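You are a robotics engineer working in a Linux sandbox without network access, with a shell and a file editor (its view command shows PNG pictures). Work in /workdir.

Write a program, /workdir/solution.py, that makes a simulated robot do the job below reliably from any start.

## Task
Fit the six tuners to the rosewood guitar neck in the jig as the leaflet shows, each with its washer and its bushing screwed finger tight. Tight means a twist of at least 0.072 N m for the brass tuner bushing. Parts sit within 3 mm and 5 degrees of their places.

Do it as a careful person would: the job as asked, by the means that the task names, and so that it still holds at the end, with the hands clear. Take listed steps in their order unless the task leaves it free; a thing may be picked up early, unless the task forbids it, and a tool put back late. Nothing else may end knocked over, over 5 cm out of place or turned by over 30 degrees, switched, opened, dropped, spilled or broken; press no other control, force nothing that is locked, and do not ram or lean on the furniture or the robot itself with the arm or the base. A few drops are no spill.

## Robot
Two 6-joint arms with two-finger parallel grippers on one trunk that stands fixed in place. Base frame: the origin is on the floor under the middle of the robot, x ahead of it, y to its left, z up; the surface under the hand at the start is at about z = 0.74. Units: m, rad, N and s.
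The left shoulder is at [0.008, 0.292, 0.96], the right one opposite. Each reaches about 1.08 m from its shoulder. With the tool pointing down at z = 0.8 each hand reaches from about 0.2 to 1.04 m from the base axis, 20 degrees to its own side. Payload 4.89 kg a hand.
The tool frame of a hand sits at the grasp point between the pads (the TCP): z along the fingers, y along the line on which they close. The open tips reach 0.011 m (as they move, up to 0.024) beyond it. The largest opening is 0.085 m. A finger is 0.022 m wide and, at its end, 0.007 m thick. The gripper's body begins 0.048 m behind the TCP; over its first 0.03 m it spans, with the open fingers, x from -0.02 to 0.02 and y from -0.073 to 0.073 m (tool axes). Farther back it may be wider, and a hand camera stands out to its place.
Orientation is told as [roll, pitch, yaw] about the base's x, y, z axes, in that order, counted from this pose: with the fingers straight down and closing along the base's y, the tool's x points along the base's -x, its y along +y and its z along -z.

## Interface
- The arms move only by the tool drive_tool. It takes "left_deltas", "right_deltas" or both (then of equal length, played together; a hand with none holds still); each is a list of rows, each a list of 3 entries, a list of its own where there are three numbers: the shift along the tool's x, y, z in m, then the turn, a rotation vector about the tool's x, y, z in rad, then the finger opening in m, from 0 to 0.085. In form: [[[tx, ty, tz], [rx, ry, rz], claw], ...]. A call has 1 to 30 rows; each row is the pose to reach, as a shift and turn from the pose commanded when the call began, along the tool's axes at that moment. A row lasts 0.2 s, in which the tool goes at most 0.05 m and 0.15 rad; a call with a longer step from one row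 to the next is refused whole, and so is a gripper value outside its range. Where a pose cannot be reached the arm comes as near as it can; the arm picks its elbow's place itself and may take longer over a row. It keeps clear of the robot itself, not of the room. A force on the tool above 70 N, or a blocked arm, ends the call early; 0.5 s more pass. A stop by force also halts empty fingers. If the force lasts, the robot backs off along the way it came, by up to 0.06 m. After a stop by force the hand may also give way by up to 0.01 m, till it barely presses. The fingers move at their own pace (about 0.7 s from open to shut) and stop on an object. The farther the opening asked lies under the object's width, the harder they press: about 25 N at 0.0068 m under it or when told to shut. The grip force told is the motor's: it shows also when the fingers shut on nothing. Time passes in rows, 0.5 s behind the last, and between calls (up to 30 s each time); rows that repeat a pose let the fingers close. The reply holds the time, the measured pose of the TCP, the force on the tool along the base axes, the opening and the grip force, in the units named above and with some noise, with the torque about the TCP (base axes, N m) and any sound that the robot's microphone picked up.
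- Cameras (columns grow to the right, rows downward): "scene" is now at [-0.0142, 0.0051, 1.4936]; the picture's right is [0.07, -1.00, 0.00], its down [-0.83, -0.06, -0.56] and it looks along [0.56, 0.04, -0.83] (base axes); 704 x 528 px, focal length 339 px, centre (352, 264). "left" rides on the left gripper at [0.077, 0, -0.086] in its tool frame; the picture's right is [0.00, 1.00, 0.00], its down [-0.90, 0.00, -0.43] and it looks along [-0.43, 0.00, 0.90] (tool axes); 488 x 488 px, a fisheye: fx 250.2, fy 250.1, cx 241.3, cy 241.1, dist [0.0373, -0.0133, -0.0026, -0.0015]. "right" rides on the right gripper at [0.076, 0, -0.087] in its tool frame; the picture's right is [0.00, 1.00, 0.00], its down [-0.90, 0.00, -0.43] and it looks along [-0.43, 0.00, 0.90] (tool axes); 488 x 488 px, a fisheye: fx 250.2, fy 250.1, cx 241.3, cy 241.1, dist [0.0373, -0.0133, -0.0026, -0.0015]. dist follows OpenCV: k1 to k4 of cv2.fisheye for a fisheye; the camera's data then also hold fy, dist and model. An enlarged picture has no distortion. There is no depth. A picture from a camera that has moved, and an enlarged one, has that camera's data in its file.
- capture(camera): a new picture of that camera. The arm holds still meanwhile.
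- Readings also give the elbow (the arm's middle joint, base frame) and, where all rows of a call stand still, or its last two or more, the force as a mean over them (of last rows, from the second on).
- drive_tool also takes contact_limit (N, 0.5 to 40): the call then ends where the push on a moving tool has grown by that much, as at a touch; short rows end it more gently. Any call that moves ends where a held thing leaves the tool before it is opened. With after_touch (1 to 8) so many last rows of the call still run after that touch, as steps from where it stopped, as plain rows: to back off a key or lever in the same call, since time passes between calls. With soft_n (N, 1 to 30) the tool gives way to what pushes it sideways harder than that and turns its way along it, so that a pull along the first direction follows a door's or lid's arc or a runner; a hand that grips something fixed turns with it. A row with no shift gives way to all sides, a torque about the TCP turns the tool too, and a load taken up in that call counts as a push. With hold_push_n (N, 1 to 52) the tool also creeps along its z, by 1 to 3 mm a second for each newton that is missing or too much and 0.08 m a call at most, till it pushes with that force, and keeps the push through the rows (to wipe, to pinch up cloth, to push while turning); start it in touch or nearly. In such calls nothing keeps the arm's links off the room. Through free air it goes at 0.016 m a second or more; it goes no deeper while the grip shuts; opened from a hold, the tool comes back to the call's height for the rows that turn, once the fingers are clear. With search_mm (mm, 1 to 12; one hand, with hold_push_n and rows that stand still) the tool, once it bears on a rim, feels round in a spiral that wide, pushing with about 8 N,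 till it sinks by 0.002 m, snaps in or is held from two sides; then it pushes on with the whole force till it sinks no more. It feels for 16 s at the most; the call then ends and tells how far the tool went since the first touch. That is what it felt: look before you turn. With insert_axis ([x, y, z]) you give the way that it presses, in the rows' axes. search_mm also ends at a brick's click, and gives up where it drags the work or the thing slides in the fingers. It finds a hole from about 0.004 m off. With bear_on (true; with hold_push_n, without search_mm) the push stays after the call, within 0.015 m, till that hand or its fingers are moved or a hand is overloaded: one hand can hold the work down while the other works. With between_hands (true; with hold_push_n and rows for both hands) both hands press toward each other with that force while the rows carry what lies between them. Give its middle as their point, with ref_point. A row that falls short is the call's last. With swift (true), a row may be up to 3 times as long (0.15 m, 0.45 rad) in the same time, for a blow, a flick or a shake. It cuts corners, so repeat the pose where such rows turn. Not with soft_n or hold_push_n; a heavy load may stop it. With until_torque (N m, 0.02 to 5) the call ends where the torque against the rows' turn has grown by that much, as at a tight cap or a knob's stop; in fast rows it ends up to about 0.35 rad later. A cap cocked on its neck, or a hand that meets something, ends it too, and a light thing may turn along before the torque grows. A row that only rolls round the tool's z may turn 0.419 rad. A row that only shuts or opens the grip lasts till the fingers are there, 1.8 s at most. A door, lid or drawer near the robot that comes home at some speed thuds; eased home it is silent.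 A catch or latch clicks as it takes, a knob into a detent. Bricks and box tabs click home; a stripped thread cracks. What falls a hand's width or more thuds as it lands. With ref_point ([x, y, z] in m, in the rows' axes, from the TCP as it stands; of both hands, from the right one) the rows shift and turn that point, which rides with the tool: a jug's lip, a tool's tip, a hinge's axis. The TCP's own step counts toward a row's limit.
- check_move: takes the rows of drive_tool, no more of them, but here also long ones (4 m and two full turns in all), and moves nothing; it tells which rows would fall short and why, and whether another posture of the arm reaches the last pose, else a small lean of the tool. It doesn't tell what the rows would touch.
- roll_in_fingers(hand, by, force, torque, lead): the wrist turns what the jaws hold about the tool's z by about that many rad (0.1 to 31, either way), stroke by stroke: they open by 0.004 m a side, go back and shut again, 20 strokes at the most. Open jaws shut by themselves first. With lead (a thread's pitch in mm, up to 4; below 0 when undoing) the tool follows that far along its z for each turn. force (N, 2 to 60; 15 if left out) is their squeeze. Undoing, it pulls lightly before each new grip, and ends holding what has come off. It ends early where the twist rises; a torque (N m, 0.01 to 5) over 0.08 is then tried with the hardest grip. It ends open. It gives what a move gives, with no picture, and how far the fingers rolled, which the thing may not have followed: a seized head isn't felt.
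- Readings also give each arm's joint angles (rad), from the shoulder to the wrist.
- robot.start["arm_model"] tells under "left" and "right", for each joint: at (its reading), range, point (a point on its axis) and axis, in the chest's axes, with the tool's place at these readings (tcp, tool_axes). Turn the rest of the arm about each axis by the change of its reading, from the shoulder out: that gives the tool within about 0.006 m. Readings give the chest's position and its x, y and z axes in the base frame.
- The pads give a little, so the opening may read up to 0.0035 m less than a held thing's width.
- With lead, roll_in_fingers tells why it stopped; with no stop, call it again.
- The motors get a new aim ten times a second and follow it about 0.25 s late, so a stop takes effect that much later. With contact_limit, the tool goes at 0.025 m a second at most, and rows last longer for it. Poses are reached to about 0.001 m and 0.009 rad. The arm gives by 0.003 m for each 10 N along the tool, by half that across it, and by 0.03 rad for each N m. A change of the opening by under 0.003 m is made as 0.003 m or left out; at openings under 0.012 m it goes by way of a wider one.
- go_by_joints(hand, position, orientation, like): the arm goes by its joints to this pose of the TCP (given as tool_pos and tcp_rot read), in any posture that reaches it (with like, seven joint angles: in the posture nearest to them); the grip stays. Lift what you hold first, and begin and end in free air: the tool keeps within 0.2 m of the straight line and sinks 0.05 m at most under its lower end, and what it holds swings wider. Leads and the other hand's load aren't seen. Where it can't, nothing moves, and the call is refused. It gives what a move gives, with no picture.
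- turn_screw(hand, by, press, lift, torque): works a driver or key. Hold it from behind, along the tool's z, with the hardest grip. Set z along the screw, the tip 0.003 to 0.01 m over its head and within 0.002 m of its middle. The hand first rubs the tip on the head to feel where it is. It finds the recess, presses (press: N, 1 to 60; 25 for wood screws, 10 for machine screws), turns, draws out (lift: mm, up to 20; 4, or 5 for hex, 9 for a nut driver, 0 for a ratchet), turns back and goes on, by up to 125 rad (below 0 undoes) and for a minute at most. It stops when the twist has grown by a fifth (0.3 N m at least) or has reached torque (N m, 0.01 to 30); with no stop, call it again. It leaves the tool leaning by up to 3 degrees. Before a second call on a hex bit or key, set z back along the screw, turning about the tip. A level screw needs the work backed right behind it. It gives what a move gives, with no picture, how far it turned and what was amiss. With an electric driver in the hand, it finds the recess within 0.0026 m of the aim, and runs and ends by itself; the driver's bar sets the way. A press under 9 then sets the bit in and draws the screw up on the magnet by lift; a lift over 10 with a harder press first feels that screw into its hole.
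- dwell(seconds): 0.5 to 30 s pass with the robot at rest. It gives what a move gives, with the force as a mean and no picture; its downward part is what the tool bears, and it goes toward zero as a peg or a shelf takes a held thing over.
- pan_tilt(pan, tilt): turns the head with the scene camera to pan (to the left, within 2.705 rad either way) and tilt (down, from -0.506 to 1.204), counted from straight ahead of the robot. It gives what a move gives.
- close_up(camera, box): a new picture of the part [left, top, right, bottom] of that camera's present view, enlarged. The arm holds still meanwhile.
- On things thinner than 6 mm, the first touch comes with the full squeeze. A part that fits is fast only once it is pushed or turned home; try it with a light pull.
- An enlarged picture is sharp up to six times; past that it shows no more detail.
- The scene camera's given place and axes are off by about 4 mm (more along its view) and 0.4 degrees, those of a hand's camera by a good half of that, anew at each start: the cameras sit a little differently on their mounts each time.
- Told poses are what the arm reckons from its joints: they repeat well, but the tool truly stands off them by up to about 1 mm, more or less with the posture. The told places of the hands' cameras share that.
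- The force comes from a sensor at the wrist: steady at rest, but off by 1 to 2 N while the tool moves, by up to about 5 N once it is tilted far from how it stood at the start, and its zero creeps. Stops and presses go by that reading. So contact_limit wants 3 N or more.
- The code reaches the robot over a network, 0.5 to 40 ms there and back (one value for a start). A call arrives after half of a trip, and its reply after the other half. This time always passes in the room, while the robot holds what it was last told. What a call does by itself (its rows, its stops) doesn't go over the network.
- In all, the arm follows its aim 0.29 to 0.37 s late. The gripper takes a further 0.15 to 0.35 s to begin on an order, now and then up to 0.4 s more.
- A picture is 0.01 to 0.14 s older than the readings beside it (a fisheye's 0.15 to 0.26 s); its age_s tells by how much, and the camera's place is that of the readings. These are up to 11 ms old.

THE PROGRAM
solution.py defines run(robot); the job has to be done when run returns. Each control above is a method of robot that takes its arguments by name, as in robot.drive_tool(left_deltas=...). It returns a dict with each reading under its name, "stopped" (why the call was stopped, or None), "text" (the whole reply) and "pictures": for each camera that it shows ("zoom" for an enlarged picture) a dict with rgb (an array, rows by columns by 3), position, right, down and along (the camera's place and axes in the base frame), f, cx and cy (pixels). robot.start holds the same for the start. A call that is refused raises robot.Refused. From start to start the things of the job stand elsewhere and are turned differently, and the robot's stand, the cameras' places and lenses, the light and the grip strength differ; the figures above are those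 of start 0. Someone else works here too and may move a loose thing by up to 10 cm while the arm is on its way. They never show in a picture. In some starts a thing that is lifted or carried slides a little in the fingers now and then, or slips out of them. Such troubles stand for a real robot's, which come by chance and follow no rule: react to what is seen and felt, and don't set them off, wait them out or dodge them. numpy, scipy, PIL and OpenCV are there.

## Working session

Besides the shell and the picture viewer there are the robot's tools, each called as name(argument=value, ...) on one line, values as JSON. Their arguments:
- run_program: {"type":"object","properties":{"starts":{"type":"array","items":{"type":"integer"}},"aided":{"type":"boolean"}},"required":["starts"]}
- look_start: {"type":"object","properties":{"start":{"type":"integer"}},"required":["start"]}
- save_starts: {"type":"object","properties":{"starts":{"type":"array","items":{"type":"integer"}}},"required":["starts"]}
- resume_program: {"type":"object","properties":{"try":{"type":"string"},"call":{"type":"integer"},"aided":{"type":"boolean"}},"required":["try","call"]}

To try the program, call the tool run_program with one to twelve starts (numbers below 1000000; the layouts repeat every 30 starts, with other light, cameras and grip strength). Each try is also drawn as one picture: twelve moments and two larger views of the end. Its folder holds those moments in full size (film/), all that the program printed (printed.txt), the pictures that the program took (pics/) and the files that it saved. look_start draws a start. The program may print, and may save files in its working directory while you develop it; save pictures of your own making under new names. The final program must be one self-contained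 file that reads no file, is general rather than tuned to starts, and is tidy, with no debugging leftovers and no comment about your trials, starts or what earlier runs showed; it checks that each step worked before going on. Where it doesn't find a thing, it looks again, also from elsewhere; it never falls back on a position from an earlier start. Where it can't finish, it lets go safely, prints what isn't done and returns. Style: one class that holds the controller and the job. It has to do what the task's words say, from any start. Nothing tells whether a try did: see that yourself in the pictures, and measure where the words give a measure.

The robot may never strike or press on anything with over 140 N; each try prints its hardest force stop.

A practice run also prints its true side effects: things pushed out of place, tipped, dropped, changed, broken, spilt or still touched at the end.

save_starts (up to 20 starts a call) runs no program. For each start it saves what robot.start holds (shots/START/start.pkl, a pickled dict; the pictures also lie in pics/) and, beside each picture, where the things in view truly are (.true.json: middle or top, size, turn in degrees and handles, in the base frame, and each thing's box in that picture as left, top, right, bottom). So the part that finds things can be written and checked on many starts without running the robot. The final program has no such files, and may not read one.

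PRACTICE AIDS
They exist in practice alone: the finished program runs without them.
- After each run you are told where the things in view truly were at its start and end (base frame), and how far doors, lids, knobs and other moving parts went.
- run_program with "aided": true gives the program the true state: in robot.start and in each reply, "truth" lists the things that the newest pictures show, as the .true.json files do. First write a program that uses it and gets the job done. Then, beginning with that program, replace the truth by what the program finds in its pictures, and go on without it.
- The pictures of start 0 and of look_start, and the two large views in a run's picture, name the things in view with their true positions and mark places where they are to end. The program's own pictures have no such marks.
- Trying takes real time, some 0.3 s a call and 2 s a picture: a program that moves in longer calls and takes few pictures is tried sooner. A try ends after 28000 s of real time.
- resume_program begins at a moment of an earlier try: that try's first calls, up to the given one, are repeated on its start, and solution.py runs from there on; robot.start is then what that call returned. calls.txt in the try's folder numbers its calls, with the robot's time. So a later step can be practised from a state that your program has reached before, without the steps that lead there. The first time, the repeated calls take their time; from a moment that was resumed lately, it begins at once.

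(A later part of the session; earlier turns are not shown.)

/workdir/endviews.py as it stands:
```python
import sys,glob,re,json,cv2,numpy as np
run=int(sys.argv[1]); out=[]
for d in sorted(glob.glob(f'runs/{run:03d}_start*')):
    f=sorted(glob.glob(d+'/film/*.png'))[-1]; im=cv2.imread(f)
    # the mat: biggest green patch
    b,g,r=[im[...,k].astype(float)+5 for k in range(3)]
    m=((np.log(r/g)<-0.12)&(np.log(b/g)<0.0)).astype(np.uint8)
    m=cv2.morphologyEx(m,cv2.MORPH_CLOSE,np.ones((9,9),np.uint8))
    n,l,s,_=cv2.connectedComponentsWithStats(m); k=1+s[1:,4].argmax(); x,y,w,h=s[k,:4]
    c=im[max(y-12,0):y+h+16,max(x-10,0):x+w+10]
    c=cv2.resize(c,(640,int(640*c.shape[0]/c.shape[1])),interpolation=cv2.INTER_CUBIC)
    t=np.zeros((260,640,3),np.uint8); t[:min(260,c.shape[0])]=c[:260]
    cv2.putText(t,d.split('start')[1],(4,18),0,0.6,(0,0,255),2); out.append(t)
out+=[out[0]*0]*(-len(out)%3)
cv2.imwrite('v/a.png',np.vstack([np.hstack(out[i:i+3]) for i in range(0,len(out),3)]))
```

run_program(starts=[186,187,188,189,190,191,192,194,195,196,206,208], aided=false)

```text
start 186: the program ran to its end; ended at 2290 s after 1460 calls; force stops 0; side effects: none; picture: runs/039_start186/film.png
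truly, at the start (base frame, m): rosewood guitar neck middle [0.714, -0.021, 0.783], turned -90.0 degrees; bass side tuner middle [0.571, 0.381, 0.768], turned -41.0 degrees; tuner washer middle [0.494, 0.0, 0.758], turned -90.0 degrees; bass side tuner middle [0.693, 0.343, 0.768], turned -41.0 degrees; tuner washer middle [0.494, -0.044, 0.758], turned -90.0 degrees; bass side tuner middle [0.453, 0.41, 0.768], turned 135.0 degrees; tuner washer middle [0.494, -0.088, 0.758], turned -90.0 degrees; treble side tuner middle [0.634, 0.437, 0.768], turned -90.0 degrees; tuner washer middle [0.494, -0.132, 0.758], turned -90.0 degrees; treble side tuner middle [0.457, 0.316, 0.768], turned -38.0 degrees; tuner washer middle [0.494, -0.176, 0.758], turned -90.0 degrees; treble side tuner middle [0.705, 0.445, 0.768], turned -72.0 degrees; tuner washer middle [0.494, -0.22, 0.758], turned -90.0 degrees; brass tuner bushing middle [0.459, 0.265, 0.755], turned 178.0 degrees; brass tuner bushing middle [0.429, -0.007, 0.755], turned -12.0 degrees; brass tuner bushing middle [0.427, 0.047, 0.755], turned 73.0 degrees
truly, at the end (base frame, m): rosewood guitar neck middle [0.587, -0.021, 0.792], turned -90.0 degrees; bass side tuner middle [0.55, 0.202, 0.792], turned -92.0 degrees; tuner washer middle [0.563, 0.161, 0.799], turned -29.0 degrees; bass side tuner middle [0.55, 0.246, 0.792], turned -93.0 degrees; tuner washer middle [0.563, 0.205, 0.799], turned -33.0 degrees; bass side tuner middle [0.55, 0.158, 0.792], turned -92.0 degrees; tuner washer middle [0.611, 0.161, 0.799], turned -31.0 degrees; treble side tuner middle [0.623, 0.201, 0.792], turned -93.0 degrees; tuner washer middle [0.611, 0.205, 0.799], turned -27.0 degrees; treble side tuner middle [0.623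, 0.245, 0.792], turned -93.0 degrees; tuner washer middle [0.563, 0.249, 0.799], turned -22.0 degrees; treble side tuner middle [0.623, 0.157, 0.792], turned -93.0 degrees; tuner washer middle [0.611, 0.249, 0.799], turned -20.0 degrees; brass tuner bushing middle [0.611, 0.161, 0.798], turned 39.0 degrees; brass tuner bushing middle [0.563, 0.205, 0.798], turned -59.0 degrees; brass tuner bushing middle [0.563, 0.161, 0.798], turned 42.0 degrees
Setback with bushing 5: the left arm was stopped (stopped in row 5 (left hand): the held thing left the tool; the commanded pose is now the measured one).
All six tuners are fitted with washer and bushing; the least twist is 0.15 N m.

start 187: the program ran to its end; ended at 2182 s after 1345 calls; force stops 0; side effects: none; picture: runs/039_start187/film.png
truly, at the start (base frame, m): rosewood guitar neck middle [0.614, -0.021, 0.783], turned -90.0 degrees; bass side tuner middle [0.363, 0.391, 0.768], turned -161.0 degrees; tuner washer middle [0.394, 0.0, 0.758], turned -90.0 degrees; bass side tuner middle [0.351, 0.304, 0.768], turned -40.0 degrees; tuner washer middle [0.394, -0.044, 0.758], turned -90.0 degrees; bass side tuner middle [0.485, 0.376, 0.768], turned 9.0 degrees; tuner washer middle [0.394, -0.088, 0.758], turned -90.0 degrees; treble side tuner middle [0.434, 0.347, 0.768], turned 45.0 degrees; tuner washer middle [0.394, -0.132, 0.758], turned -90.0 degrees; treble side tuner middle [0.6, 0.327, 0.768], turned -33.0 degrees; tuner washer middle [0.394, -0.176, 0.758], turned -90.0 degrees; treble side tuner middle [0.445, 0.439, 0.768], turned 50.0 degrees; tuner washer middle [0.394, -0.22, 0.758], turned -90.0 degrees; brass tuner bushing middle [0.335, 0.168, 0.755], turned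 107.0 degrees; brass tuner bushing middle [0.387, 0.226, 0.755], turned -16.0 degrees; brass tuner bushing middle [0.336, 0.05, 0.755], turned 119.0 degrees
truly, at the end (base frame, m): rosewood guitar neck middle [0.487, -0.021, 0.792], turned -90.0 degrees; bass side tuner middle [0.45, 0.158, 0.792], turned -92.0 degrees; tuner washer middle [0.511, 0.206, 0.799], turned -28.0 degrees; bass side tuner middle [0.45, 0.202, 0.792], turned -93.0 degrees; tuner washer middle [0.463, 0.205, 0.799], turned -24.0 degrees; bass side tuner middle [0.45, 0.246, 0.792], turned -93.0 degrees; tuner washer middle [0.463, 0.161, 0.799], turned -33.0 degrees; treble side tuner middle [0.523, 0.201, 0.792], turned -93.0 degrees; tuner washer middle [0.511, 0.161, 0.799], turned -31.0 degrees; treble side tuner middle [0.523, 0.245, 0.792], turned -93.0 degrees; tuner washer middle [0.463, 0.249, 0.799], turned -6.0 degrees; treble side tuner middle [0.523, 0.157, 0.792], turned -93.0 degrees; tuner washer middle [0.511, 0.249, 0.799], turned -33.0 degrees; brass tuner bushing middle [0.511, 0.161, 0.798], turned 55.0 degrees; brass tuner bushing middle [0.463, 0.249, 0.798], turned -47.0 degrees; brass tuner bushing middle [0.463, 0.205, 0.798], turned 49.0 degrees
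All six tuners are fitted with washer and bushing; the least twist is 0.15 N m.

start 188: the program ran to its end; ended at 2544 s after 1693 calls; force stops 0; side effects: none; picture: runs/039_start188/film.png
truly, at the start (base frame, m): rosewood guitar neck middle [0.514, -0.021, 0.783], turned -90.0 degrees; bass side tuner middle [0.413, 0.319, 0.768], turned 160.0 degrees; tuner washer middle [0.294, 0.0, 0.758], turned -90.0 degrees; bass side tuner middle [0.441, 0.377, 0.768], turned 66.0 degrees; tuner washer middle [0.294, -0.044, 0.758], turned -90.0 degrees; bass side tuner middle [0.243, 0.368, 0.768], turned -156.0 degrees; tuner washer middle [0.294, -0.088, 0.758], turned -90.0 degrees; treble side tuner middle [0.28, 0.297, 0.768], turned -159.0 degrees; tuner washer middle [0.294, -0.132, 0.758], turned -90.0 degrees; treble side tuner middle [0.518, 0.353, 0.768], turned 33.0 degrees; tuner washer middle [0.294, -0.176, 0.758], turned -90.0 degrees; treble side tuner middle [0.327, 0.389, 0.768], turned 178.0 degrees; tuner washer middle [0.294, -0.22, 0.758], turned -90.0 degrees; brass tuner bushing middle [0.281, 0.138, 0.755], turned -110.0 degrees; brass tuner bushing middle [0.239, -0.058, 0.755], turned -155.0 degrees; brass tuner bushing middle [0.249, -0.088, 0.756], turned -90.0 degrees
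truly, at the end (base frame, m): rosewood guitar neck middle [0.387, -0.021, 0.792], turned -90.0 degrees; bass side tuner middle [0.351, 0.202, 0.792], turned -93.0 degrees; tuner washer middle [0.363, 0.161, 0.799], turned -15.0 degrees; bass side tuner middle [0.351, 0.246, 0.792], turned -93.0 degrees; tuner washer middle [0.363, 0.205, 0.799], turned -40.0 degrees; bass side tuner middle [0.351, 0.158, 0.792], turned -92.0 degrees; tuner washer middle [0.363, 0.249, 0.799], turned -32.0 degrees; treble side tuner middle [0.423, 0.201, 0.792], turned -93.0 degrees; tuner washer middle [0.411, 0.205, 0.799], turned -31.0 degrees; treble side tuner middle [0.423, 0.157, 0.792], turned -93.0 degrees; tuner washer middle [0.411, 0.161, 0.799], turned -39.0 degrees; treble side tuner middle [0.423, 0.245, 0.792], turned -92.0 degrees; tuner washer middle [0.411, 0.249, 0.799], turned -25.0 degrees; brass tuner bushing middle [0.411, 0.161, 0.798], turned 55.0 degrees; brass tuner bushing middle [0.363, 0.205, 0.798], turned 127.0 degrees; brass tuner bushing middle [0.363, 0.161, 0.798], turned -58.0 degrees
Setback with bushing 2: the fingers do not hold the part.
All six tuners are fitted with washer and bushing; the least twist is 0.15 N m.

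start 189: the program ran to its end; ended at 2463 s after 1584 calls; force stops 0; side effects: none; picture: runs/039_start189/film.png
truly, at the start (base frame, m): rosewood guitar neck middle [0.514, -0.071, 0.783], turned -90.0 degrees; bass side tuner middle [0.525, 0.289, 0.768], turned -26.0 degrees; tuner washer middle [0.294, -0.05, 0.758], turned -90.0 degrees; bass side tuner middle [0.48, 0.354, 0.768], turned -74.0 degrees; tuner washer middle [0.294, -0.094, 0.758], turned -90.0 degrees; bass side tuner middle [0.346, 0.387, 0.768], turned 27.0 degrees; tuner washer middle [0.294, -0.138, 0.758], turned -90.0 degrees; treble side tuner middle [0.417, 0.333, 0.768], turned 88.0 degrees; tuner washer middle [0.294, -0.182, 0.758], turned -90.0 degrees; treble side tuner middle [0.251, 0.287, 0.768], turned 107.0 degrees; tuner washer middle [0.294, -0.226, 0.758], turned -90.0 degrees; treble side tuner middle [0.274, 0.232, 0.768], turned -71.0 degrees; tuner washer middle [0.294, -0.27, 0.758], turned -90.0 degrees; brass tuner bushing middle [0.258, 0.068, 0.755], turned -58.0 degrees; brass tuner bushing middle [0.231, 0.145, 0.755], turned 42.0 degrees; brass tuner bushing middle [0.247, 0.021, 0.755], turned -81.0 degrees
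truly, at the end (base frame, m): rosewood guitar neck middle [0.388, -0.071, 0.792], turned -90.0 degrees; bass side tuner middle [0.35, 0.152, 0.792], turned -93.0 degrees; tuner washer middle [0.411, 0.199, 0.799], turned -35.0 degrees; bass side tuner middle [0.35, 0.196, 0.792], turned -93.0 degrees; tuner washer middle [0.411, 0.155, 0.799], turned -35.0 degrees; bass side tuner middle [0.35, 0.108, 0.792], turned -92.0 degrees; tuner washer middle [0.363, 0.199, 0.799], turned -36.0 degrees; treble side tuner middle [0.423, 0.107, 0.792], turned -93.0 degrees; tuner washer middle [0.411, 0.111, 0.799], turned -48.0 degrees; treble side tuner middle [0.423, 0.195, 0.792], turned -93.0 degrees; tuner washer middle [0.363, 0.155, 0.799], turned -41.0 degrees; treble side tuner middle [0.423, 0.151, 0.792], turned -92.0 degrees; tuner washer middle [0.363, 0.111, 0.799], turned -47.0 degrees; brass tuner bushing middle [0.363, 0.199, 0.798], turned -52.0 degrees; brass tuner bushing middle [0.411, 0.155, 0.798], turned 50.0 degrees; brass tuner bushing middle [0.411, 0.111, 0.798], turned 47.0 degrees
All six tuners are fitted with washer and bushing; the least twist is 0.15 N m.

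start 190: the program ran to its end; ended at 2434 s after 1467 calls; force stops 0; side effects: none; picture: runs/039_start190/film.png
truly, at the start (base frame, m): rosewood guitar neck middle [0.564, -0.071, 0.783], turned -90.0 degrees; bass side tuner middle [0.304, 0.248, 0.768], turned 69.0 degrees; tuner washer middle [0.344, -0.05, 0.758], turned -90.0 degrees; bass side tuner middle [0.309, 0.376, 0.768], turned 63.0 degrees; tuner washer middle [0.344, -0.094, 0.758], turned -90.0 degrees; bass side tuner middle [0.566, 0.338, 0.768], turned 141.0 degrees; tuner washer middle [0.344, -0.138, 0.758], turned -90.0 degrees; treble side tuner middle [0.489, 0.282, 0.768], turned 90.0 degrees; tuner washer middle [0.344, -0.182, 0.758], turned -90.0 degrees; treble side tuner middle [0.303, 0.307, 0.768], turned 130.0 degrees; tuner washer middle [0.344, -0.226, 0.758], turned -90.0 degrees; treble side tuner middle [0.39, 0.394, 0.768], turned 117.0 degrees; tuner washer middle [0.344, -0.27, 0.758], turned -90.0 degrees; brass tuner bushing middle [0.369, 0.209, 0.755], turned 141.0 degrees; brass tuner bushing middle [0.315, -0.165, 0.755], turned 175.0 degrees; brass tuner bushing middle [0.305, -0.004, 0.755], turned -92.0 degrees
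truly, at the end (base frame, m): rosewood guitar neck middle [0.437, -0.072, 0.792], turned -90.0 degrees; bass side tuner middle [0.4, 0.108, 0.792], turned -93.0 degrees; tuner washer middle [0.413, 0.111, 0.799], turned -44.0 degrees; bass side tuner middle [0.4, 0.152, 0.792], turned -93.0 degrees; tuner washer middle [0.413, 0.155, 0.799], turned -34.0 degrees; bass side tuner middle [0.4, 0.196, 0.792], turned -93.0 degrees; tuner washer middle [0.413, 0.199, 0.799], turned -41.0 degrees; treble side tuner middle [0.473, 0.107, 0.792], turned -93.0 degrees; tuner washer middle [0.461, 0.155, 0.799], turned -37.0 degrees; treble side tuner middle [0.473, 0.151, 0.792], turned -93.0 degrees; tuner washer middle [0.461, 0.111, 0.799], turned -48.0 degrees; treble side tuner middle [0.473, 0.195, 0.792], turned -93.0 degrees; tuner washer middle [0.461, 0.199, 0.799], turned -33.0 degrees; brass tuner bushing middle [0.461, 0.111, 0.798], turned -68.0 degrees; brass tuner bushing middle [0.413, 0.111, 0.798], turned -11.0 degrees; brass tuner bushing middle [0.413, 0.199, 0.798], turned 131.0 degrees
Setback with tuner 5: the left arm was stopped (stopped in row 5 (left hand): the held thing left the tool; the commanded pose is now the measured one).
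All six tuners are fitted with washer and bushing; the least twist is 0.15 N m.

start 191: the program ran to its end; ended at 2560 s after 1556 calls; force stops 0; side effects: none; picture: runs/039_start191/film.png
truly, at the start (base frame, m): rosewood guitar neck middle [0.514, -0.021, 0.783], turned -90.0 degrees; bass side tuner middle [0.319, 0.436, 0.768], turned -90.0 degrees; tuner washer middle [0.294, 0.0, 0.758], turned -90.0 degrees; bass side tuner middle [0.243, 0.276, 0.768], turned -17.0 degrees; tuner washer middle [0.294, -0.044, 0.758], turned -90.0 degrees; bass side tuner middle [0.417, 0.448, 0.768], turned 111.0 degrees; tuner washer middle [0.294, -0.088, 0.758], turned -90.0 degrees; treble side tuner middle [0.51, 0.337, 0.768], turned -61.0 degrees; tuner washer middle [0.294, -0.132, 0.758], turned -90.0 degrees; treble side tuner middle [0.247, 0.448, 0.768], turned 31.0 degrees; tuner washer middle [0.294, -0.176, 0.758], turned -90.0 degrees; treble side tuner middle [0.412, 0.352, 0.768], turned -70.0 degrees; tuner washer middle [0.294, -0.22, 0.758], turned -90.0 degrees; brass tuner bushing middle [0.301, 0.255, 0.755], turned -168.0 degrees; brass tuner bushing middle [0.237, 0.11, 0.755], turned 152.0 degrees; brass tuner bushing middle [0.268, 0.144, 0.755], turned -96.0 degrees
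truly, at the end (base frame, m): rosewood guitar neck middle [0.387, -0.021, 0.792], turned -90.0 degrees; bass side tuner middle [0.35, 0.158, 0.792], turned -93.0 degrees; tuner washer middle [0.363, 0.205, 0.799], turned -34.0 degrees; bass side tuner middle [0.351, 0.202, 0.792], turned -93.0 degrees; tuner washer middle [0.363, 0.161, 0.799], turned -47.0 degrees; bass side tuner middle [0.351, 0.246, 0.792], turned -92.0 degrees; tuner washer middle [0.363, 0.248, 0.799], turned -34.0 degrees; treble side tuner middle [0.423, 0.157, 0.792], turned -92.0 degrees; tuner washer middle [0.411, 0.161, 0.799], turned -37.0 degrees; treble side tuner middle [0.423, 0.245, 0.792], turned -93.0 degrees; tuner washer middle [0.411, 0.205, 0.799], turned -10.0 degrees; treble side tuner middle [0.423, 0.201, 0.792], turned -93.0 degrees; tuner washer middle [0.411, 0.249, 0.799], turned -28.0 degrees; brass tuner bushing middle [0.411, 0.161, 0.798], turned -53.0 degrees; brass tuner bushing middle [0.363, 0.249, 0.798], turned 48.0 degrees; brass tuner bushing middle [0.363, 0.205, 0.798], turned 62.0 degrees
Setback with tuner 1: the bass tuner has moved.
Setback with bushing 5: the bushing is not tight.
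All six tuners are fitted with washer and bushing; the least twist is 0.15 N m.

start 192: the program ran to its end; ended at 2296 s after 1448 calls; force stops 0; side effects: none; picture: runs/039_start192/film.png
truly, at the start (base frame, m): rosewood guitar neck middle [0.614, -0.021, 0.783], turned -90.0 degrees; bass side tuner middle [0.43, 0.329, 0.768], turned -128.0 degrees; tuner washer middle [0.394, 0.0, 0.758], turned -90.0 degrees; bass side tuner middle [0.624, 0.413, 0.768], turned -158.0 degrees; tuner washer middle [0.394, -0.044, 0.758], turned -90.0 degrees; bass side tuner middle [0.464, 0.396, 0.768], turned -79.0 degrees; tuner washer middle [0.394, -0.088, 0.758], turned -90.0 degrees; treble side tuner middle [0.406, 0.393, 0.768], turned -2.0 degrees; tuner washer middle [0.394, -0.132, 0.758], turned -90.0 degrees; treble side tuner middle [0.366, 0.311, 0.768], turned -88.0 degrees; tuner washer middle [0.394, -0.176, 0.758], turned -90.0 degrees; treble side tuner middle [0.357, 0.385, 0.768], turned -96.0 degrees; tuner washer middle [0.394, -0.22, 0.758], turned -90.0 degrees; brass tuner bushing middle [0.412, 0.279, 0.755], turned 124.0 degrees; brass tuner bushing middle [0.365, 0.002, 0.755], turned -164.0 degrees; brass tuner bushing middle [0.388, 0.121, 0.755], turned 59.0 degrees
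truly, at the end (base frame, m): rosewood guitar neck middle [0.487, -0.021, 0.792], turned -90.0 degrees; bass side tuner middle [0.451, 0.158, 0.792], turned -92.0 degrees; tuner washer middle [0.511, 0.205, 0.799], turned -18.0 degrees; bass side tuner middle [0.451, 0.246, 0.792], turned -93.0 degrees; tuner washer middle [0.463, 0.205, 0.799], turned -37.0 degrees; bass side tuner middle [0.451, 0.202, 0.792], turned -93.0 degrees; tuner washer middle [0.463, 0.161, 0.799], turned -37.0 degrees; treble side tuner middle [0.524, 0.157, 0.792], turned -93.0 degrees; tuner washer middle [0.511, 0.161, 0.799], turned -22.0 degrees; treble side tuner middle [0.524, 0.245, 0.792], turned -93.0 degrees; tuner washer middle [0.463, 0.249, 0.799], turned -26.0 degrees; treble side tuner middle [0.524, 0.201, 0.792], turned -93.0 degrees; tuner washer middle [0.511, 0.249, 0.799], turned -29.0 degrees; brass tuner bushing middle [0.511, 0.249, 0.798], turned -58.0 degrees; brass tuner bushing middle [0.463, 0.161, 0.798], turned 122.0 degrees; brass tuner bushing middle [0.463, 0.205, 0.798], turned 123.0 degrees
All six tuners are fitted with washer and bushing; the least twist is 0.15 N m.

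start 194: the program ran to its end; ended at 2461 s after 1446 calls; force stops 0; side effects: none; picture: runs/039_start194/film.png
truly, at the start (base frame, m): rosewood guitar neck middle [0.514, -0.021, 0.783], turned -90.0 degrees; bass side tuner middle [0.498, 0.348, 0.768], turned 60.0 degrees; tuner washer middle [0.294, 0.0, 0.758], turned -90.0 degrees; bass side tuner middle [0.31, 0.332, 0.768], turned -167.0 degrees; tuner washer middle [0.294, -0.044, 0.758], turned -90.0 degrees; bass side tuner middle [0.247, 0.287, 0.768], turned 23.0 degrees; tuner washer middle [0.294, -0.088, 0.758], turned -90.0 degrees; treble side tuner middle [0.383, 0.446, 0.768], turned 57.0 degrees; tuner washer middle [0.294, -0.132, 0.758], turned -90.0 degrees; treble side tuner middle [0.367, 0.338, 0.768], turned 28.0 degrees; tuner washer middle [0.294, -0.176, 0.758], turned -90.0 degrees; treble side tuner middle [0.522, 0.433, 0.768], turned 133.0 degrees; tuner washer middle [0.294, -0.22, 0.758], turned -90.0 degrees; brass tuner bushing middle [0.261, 0.082, 0.755], turned -106.0 degrees; brass tuner bushing middle [0.235, 0.03, 0.755], turned -93.0 degrees; brass tuner bushing middle [0.272, 0.141, 0.755], turned -145.0 degrees
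truly, at the end (base frame, m): rosewood guitar neck middle [0.388, -0.021, 0.792], turned -90.0 degrees; bass side tuner middle [0.35, 0.246, 0.792], turned -93.0 degrees; tuner washer middle [0.363, 0.249, 0.799], turned -31.0 degrees; bass side tuner middle [0.35, 0.158, 0.792], turned -93.0 degrees; tuner washer middle [0.363, 0.161, 0.799], turned -47.0 degrees; bass side tuner middle [0.35, 0.202, 0.792], turned -93.0 degrees; tuner washer middle [0.363, 0.205, 0.799], turned -38.0 degrees; treble side tuner middle [0.423, 0.201, 0.792], turned -92.0 degrees; tuner washer middle [0.411, 0.161, 0.799], turned -39.0 degrees; treble side tuner middle [0.423, 0.245, 0.792], turned -92.0 degrees; tuner washer middle [0.411, 0.205, 0.799], turned -37.0 degrees; treble side tuner middle [0.423, 0.157, 0.792], turned -93.0 degrees; tuner washer middle [0.411, 0.249, 0.799], turned -29.0 degrees; brass tuner bushing middle [0.363, 0.249, 0.798], turned 56.0 degrees; brass tuner bushing middle [0.363, 0.205, 0.798], turned 42.0 degrees; brass tuner bushing middle [0.411, 0.161, 0.798], turned -56.0 degrees
All six tuners are fitted with washer and bushing; the least twist is 0.16 N m.

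start 195: the program ran to its end; ended at 2441 s after 1489 calls; force stops 0; side effects: none; picture: runs/039_start195/film.png
truly, at the start (base frame, m): rosewood guitar neck middle [0.564, -0.071, 0.783], turned -90.0 degrees; bass side tuner middle [0.338, 0.393, 0.768], turned 4.0 degrees; tuner washer middle [0.344, -0.05, 0.758], turned -90.0 degrees; bass side tuner middle [0.4, 0.395, 0.768], turned 47.0 degrees; tuner washer middle [0.344, -0.094, 0.758], turned -90.0 degrees; bass side tuner middle [0.312, 0.347, 0.768], turned 90.0 degrees; tuner washer middle [0.344, -0.138, 0.758], turned -90.0 degrees; treble side tuner middle [0.481, 0.287, 0.768], turned 27.0 degrees; tuner washer middle [0.344, -0.182, 0.758], turned -90.0 degrees; treble side tuner middle [0.402, 0.275, 0.768], turned -78.0 degrees; tuner washer middle [0.344, -0.226, 0.758], turned -90.0 degrees; treble side tuner middle [0.573, 0.303, 0.768], turned -42.0 degrees; tuner washer middle [0.344, -0.27, 0.758], turned -90.0 degrees; brass tuner bushing middle [0.274, 0.022, 0.755], turned -136.0 degrees; brass tuner bushing middle [0.309, 0.026, 0.755], turned 13.0 degrees; brass tuner bushing middle [0.274, -0.116, 0.755], turned 134.0 degrees
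truly, at the end (base frame, m): rosewood guitar neck middle [0.437, -0.071, 0.792], turned -90.0 degrees; bass side tuner middle [0.401, 0.152, 0.792], turned -92.0 degrees; tuner washer middle [0.413, 0.199, 0.799], turned -37.0 degrees; bass side tuner middle [0.4, 0.108, 0.792], turned -93.0 degrees; tuner washer middle [0.413, 0.155, 0.799], turned -40.0 degrees; bass side tuner middle [0.4, 0.196, 0.792], turned -93.0 degrees; tuner washer middle [0.413, 0.111, 0.799], turned -53.0 degrees; treble side tuner middle [0.473, 0.151, 0.792], turned -93.0 degrees; tuner washer middle [0.461, 0.155, 0.799], turned -40.0 degrees; treble side tuner middle [0.473, 0.107, 0.792], turned -92.0 degrees; tuner washer middle [0.461, 0.111, 0.799], turned -46.0 degrees; treble side tuner middle [0.473, 0.195, 0.792], turned -93.0 degrees; tuner washer middle [0.461, 0.199, 0.799], turned -36.0 degrees; brass tuner bushing middle [0.461, 0.111, 0.798], turned -61.0 degrees; brass tuner bushing middle [0.413, 0.199, 0.798], turned 127.0 degrees; brass tuner bushing middle [0.413, 0.155, 0.798], turned -53.0 degrees
Setback with tuner 2: the left arm was stopped (stopped in row 1 (left hand): the held thing left the tool; the commanded pose is now the measured one).
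All six tuners are fitted with washer and bushing; the least twist is 0.15 N m.

start 196: the program ran to its end; ended at 2447 s after 1430 calls; force stops 0; side effects: none; picture: runs/039_start196/film.png
truly, at the start (base frame, m): rosewood guitar neck middle [0.514, -0.021, 0.783], turned -90.0 degrees; bass side tuner middle [0.35, 0.445, 0.768], turned -78.0 degrees; tuner washer middle [0.294, 0.0, 0.758], turned -90.0 degrees; bass side tuner middle [0.339, 0.344, 0.768], turned 98.0 degrees; tuner washer middle [0.294, -0.044, 0.758], turned -90.0 degrees; bass side tuner middle [0.262, 0.414, 0.768], turned -36.0 degrees; tuner washer middle [0.294, -0.088, 0.758], turned -90.0 degrees; treble side tuner middle [0.504, 0.438, 0.768], turned 63.0 degrees; tuner washer middle [0.294, -0.132, 0.758], turned -90.0 degrees; treble side tuner middle [0.476, 0.336, 0.768], turned 107.0 degrees; tuner washer middle [0.294, -0.176, 0.758], turned -90.0 degrees; treble side tuner middle [0.251, 0.34, 0.768], turned 84.0 degrees; tuner washer middle [0.294, -0.22, 0.758], turned -90.0 degrees; brass tuner bushing middle [0.226, 0.155, 0.755], turned 9.0 degrees; brass tuner bushing middle [0.266, -0.078, 0.755], turned 24.0 degrees; brass tuner bushing middle [0.248, 0.041, 0.755], turned -10.0 degrees
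truly, at the end (base frame, m): rosewood guitar neck middle [0.387, -0.021, 0.792], turned -90.0 degrees; bass side tuner middle [0.35, 0.246, 0.792], turned -92.0 degrees; tuner washer middle [0.411, 0.205, 0.799], turned -39.0 degrees; bass side tuner middle [0.351, 0.202, 0.792], turned -93.0 degrees; tuner washer middle [0.363, 0.205, 0.799], turned -7.0 degrees; bass side tuner middle [0.35, 0.158, 0.792], turned -93.0 degrees; tuner washer middle [0.363, 0.161, 0.799], turned -47.0 degrees; treble side tuner middle [0.423, 0.201, 0.792], turned -93.0 degrees; tuner washer middle [0.363, 0.249, 0.799], turned -13.0 degrees; treble side tuner middle [0.423, 0.245, 0.792], turned -93.0 degrees; tuner washer middle [0.411, 0.161, 0.799], turned -43.0 degrees; treble side tuner middle [0.423, 0.157, 0.792], turned -93.0 degrees; tuner washer middle [0.411, 0.249, 0.799], turned -30.0 degrees; brass tuner bushing middle [0.411, 0.205, 0.798], turned -48.0 degrees; brass tuner bushing middle [0.411, 0.161, 0.798], turned -58.0 degrees; brass tuner bushing middle [0.363, 0.249, 0.798], turned -54.0 degrees
All six tuners are fitted with washer and bushing; the least twist is 0.15 N m.

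start 206: the program ran to its end; ended at 2671 s after 1693 calls; force stops 0; side effects: none; picture: runs/039_start206/film.png
truly, at the start (base frame, m): rosewood guitar neck middle [0.514, -0.071, 0.783], turned -90.0 degrees; bass side tuner middle [0.456, 0.296, 0.768], turned -18.0 degrees; tuner washer middle [0.294, -0.05, 0.758], turned -90.0 degrees; bass side tuner middle [0.237, 0.282, 0.768], turned -136.0 degrees; tuner washer middle [0.294, -0.094, 0.758], turned -90.0 degrees; bass side tuner middle [0.304, 0.294, 0.768], turned 149.0 degrees; tuner washer middle [0.294, -0.138, 0.758], turned -90.0 degrees; treble side tuner middle [0.377, 0.273, 0.768], turned -19.0 degrees; tuner washer middle [0.294, -0.182, 0.758], turned -90.0 degrees; treble side tuner middle [0.271, 0.354, 0.768], turned 0.0 degrees; tuner washer middle [0.294, -0.226, 0.758], turned -90.0 degrees; treble side tuner middle [0.404, 0.334, 0.768], turned 4.0 degrees; tuner washer middle [0.294, -0.27, 0.758], turned -90.0 degrees; brass tuner bushing middle [0.249, 0.113, 0.755], turned 8.0 degrees; brass tuner bushing middle [0.255, 0.05, 0.755], turned -85.0 degrees; brass tuner bushing middle [0.249, -0.082, 0.755], turned 176.0 degrees
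truly, at the end (base frame, m): rosewood guitar neck middle [0.388, -0.071, 0.792], turned -90.0 degrees; bass side tuner middle [0.351, 0.196, 0.792], turned -93.0 degrees; tuner washer middle [0.411, 0.199, 0.799], turned -38.0 degrees; bass side tuner middle [0.351, 0.108, 0.792], turned -93.0 degrees; tuner washer middle [0.364, 0.199, 0.799], turned -40.0 degrees; bass side tuner middle [0.351, 0.152, 0.792], turned -92.0 degrees; tuner washer middle [0.411, 0.111, 0.799], turned -43.0 degrees; treble side tuner middle [0.424, 0.151, 0.792], turned -93.0 degrees; tuner washer middle [0.411, 0.155, 0.799], turned -42.0 degrees; treble side tuner middle [0.424, 0.195, 0.792], turned -92.0 degrees; tuner washer middle [0.364, 0.155, 0.799], turned -43.0 degrees; treble side tuner middle [0.424, 0.107, 0.792], turned -93.0 degrees; tuner washer middle [0.363, 0.111, 0.799], turned -48.0 degrees; brass tuner bushing middle [0.364, 0.199, 0.798], turned 13.0 degrees; brass tuner bushing middle [0.363, 0.155, 0.798], turned -8.0 degrees; brass tuner bushing middle [0.363, 0.111, 0.798], turned 47.0 degrees
Setback with tuner 1: the left arm was stopped (stopped in row 5 (left hand): the held thing left the tool; the commanded pose is now the measured one).
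All six tuners are fitted with washer and bushing; the least twist is 0.15 N m.

start 208: the program ran to its end; ended at 2517 s after 1555 calls; force stops 0; side effects: none; picture: runs/039_start208/film.png
truly, at the start (base frame, m): rosewood guitar neck middle [0.514, -0.071, 0.783], turned -90.0 degrees; bass side tuner middle [0.449, 0.275, 0.768], turned 34.0 degrees; tuner washer middle [0.294, -0.05, 0.758], turned -90.0 degrees; bass side tuner middle [0.474, 0.384, 0.768], turned -19.0 degrees; tuner washer middle [0.294, -0.094, 0.758], turned -90.0 degrees; bass side tuner middle [0.353, 0.328, 0.768], turned 163.0 degrees; tuner washer middle [0.294, -0.138, 0.758], turned -90.0 degrees; treble side tuner middle [0.256, 0.272, 0.768], turned -85.0 degrees; tuner washer middle [0.294, -0.182, 0.758], turned -90.0 degrees; treble side tuner middle [0.236, 0.337, 0.768], turned -173.0 degrees; tuner washer middle [0.294, -0.226, 0.758], turned -90.0 degrees; treble side tuner middle [0.526, 0.313, 0.768], turned -62.0 degrees; tuner washer middle [0.294, -0.27, 0.758], turned -90.0 degrees; brass tuner bushing middle [0.258, 0.08, 0.755], turned 4.0 degrees; brass tuner bushing middle [0.294, 0.089, 0.755], turned 35.0 degrees; brass tuner bushing middle [0.228, -0.107, 0.755], turned -3.0 degrees
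truly, at the end (base frame, m): rosewood guitar neck middle [0.388, -0.071, 0.792], turned -90.0 degrees; bass side tuner middle [0.351, 0.196, 0.792], turned -92.0 degrees; tuner washer middle [0.411, 0.199, 0.799], turned -27.0 degrees; bass side tuner middle [0.351, 0.152, 0.792], turned -93.0 degrees; tuner washer middle [0.411, 0.155, 0.799], turned -66.0 degrees; bass side tuner middle [0.35, 0.108, 0.792], turned -93.0 degrees; tuner washer middle [0.363, 0.199, 0.799], turned -36.0 degrees; treble side tuner middle [0.423, 0.151, 0.792], turned -93.0 degrees; tuner washer middle [0.411, 0.111, 0.799], turned -38.0 degrees; treble side tuner middle [0.423, 0.195, 0.792], turned -93.0 degrees; tuner washer middle [0.363, 0.155, 0.799], turned -42.0 degrees; treble side tuner middle [0.423, 0.107, 0.792], turned -93.0 degrees; tuner washer middle [0.363, 0.111, 0.799], turned -45.0 degrees; brass tuner bushing middle [0.411, 0.111, 0.798], turned 113.0 degrees; brass tuner bushing middle [0.363, 0.199, 0.798], turned 37.0 degrees; brass tuner bushing middle [0.363, 0.155, 0.798], turned 45.0 degrees
All six tuners are fitted with washer and bushing; the least twist is 0.15 N m.
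```

```bash
cd /workdir && cmp solution.py runs/039_start208/solution.py && echo "solution.py is the one that ran" && python3 lint.py; grep -n "#dev\|note(\|checkpoint\|open(\|truth" solution.py; grep -c "^class " solution.py; cp solution.py final_c.py; python3 endviews.py 39; grep -h Setback runs/039_start*/printed.txt | cut -c1-130
```

```text
solution.py is the one that ran
unused: []
long: []
1
Setback with bushing 5: the left arm was stopped (stopped in row 5 (left hand): the held thing left the tool; the commanded pose i
Setback with bushing 2: the fingers do not hold the part.
Setback with tuner 5: the left arm was stopped (stopped in row 5 (left hand): the held thing left the tool; the commanded pose is 
Setback with tuner 1: the bass tuner has moved.
Setback with bushing 5: the bushing is not tight.
Setback with tuner 2: the left arm was stopped (stopped in row 1 (left hand): the held thing left the tool; the commanded pose is 
Setback with tuner 1: the left arm was stopped (stopped in row 5 (left hand): the held thing left the tool; the commanded pose is 
```

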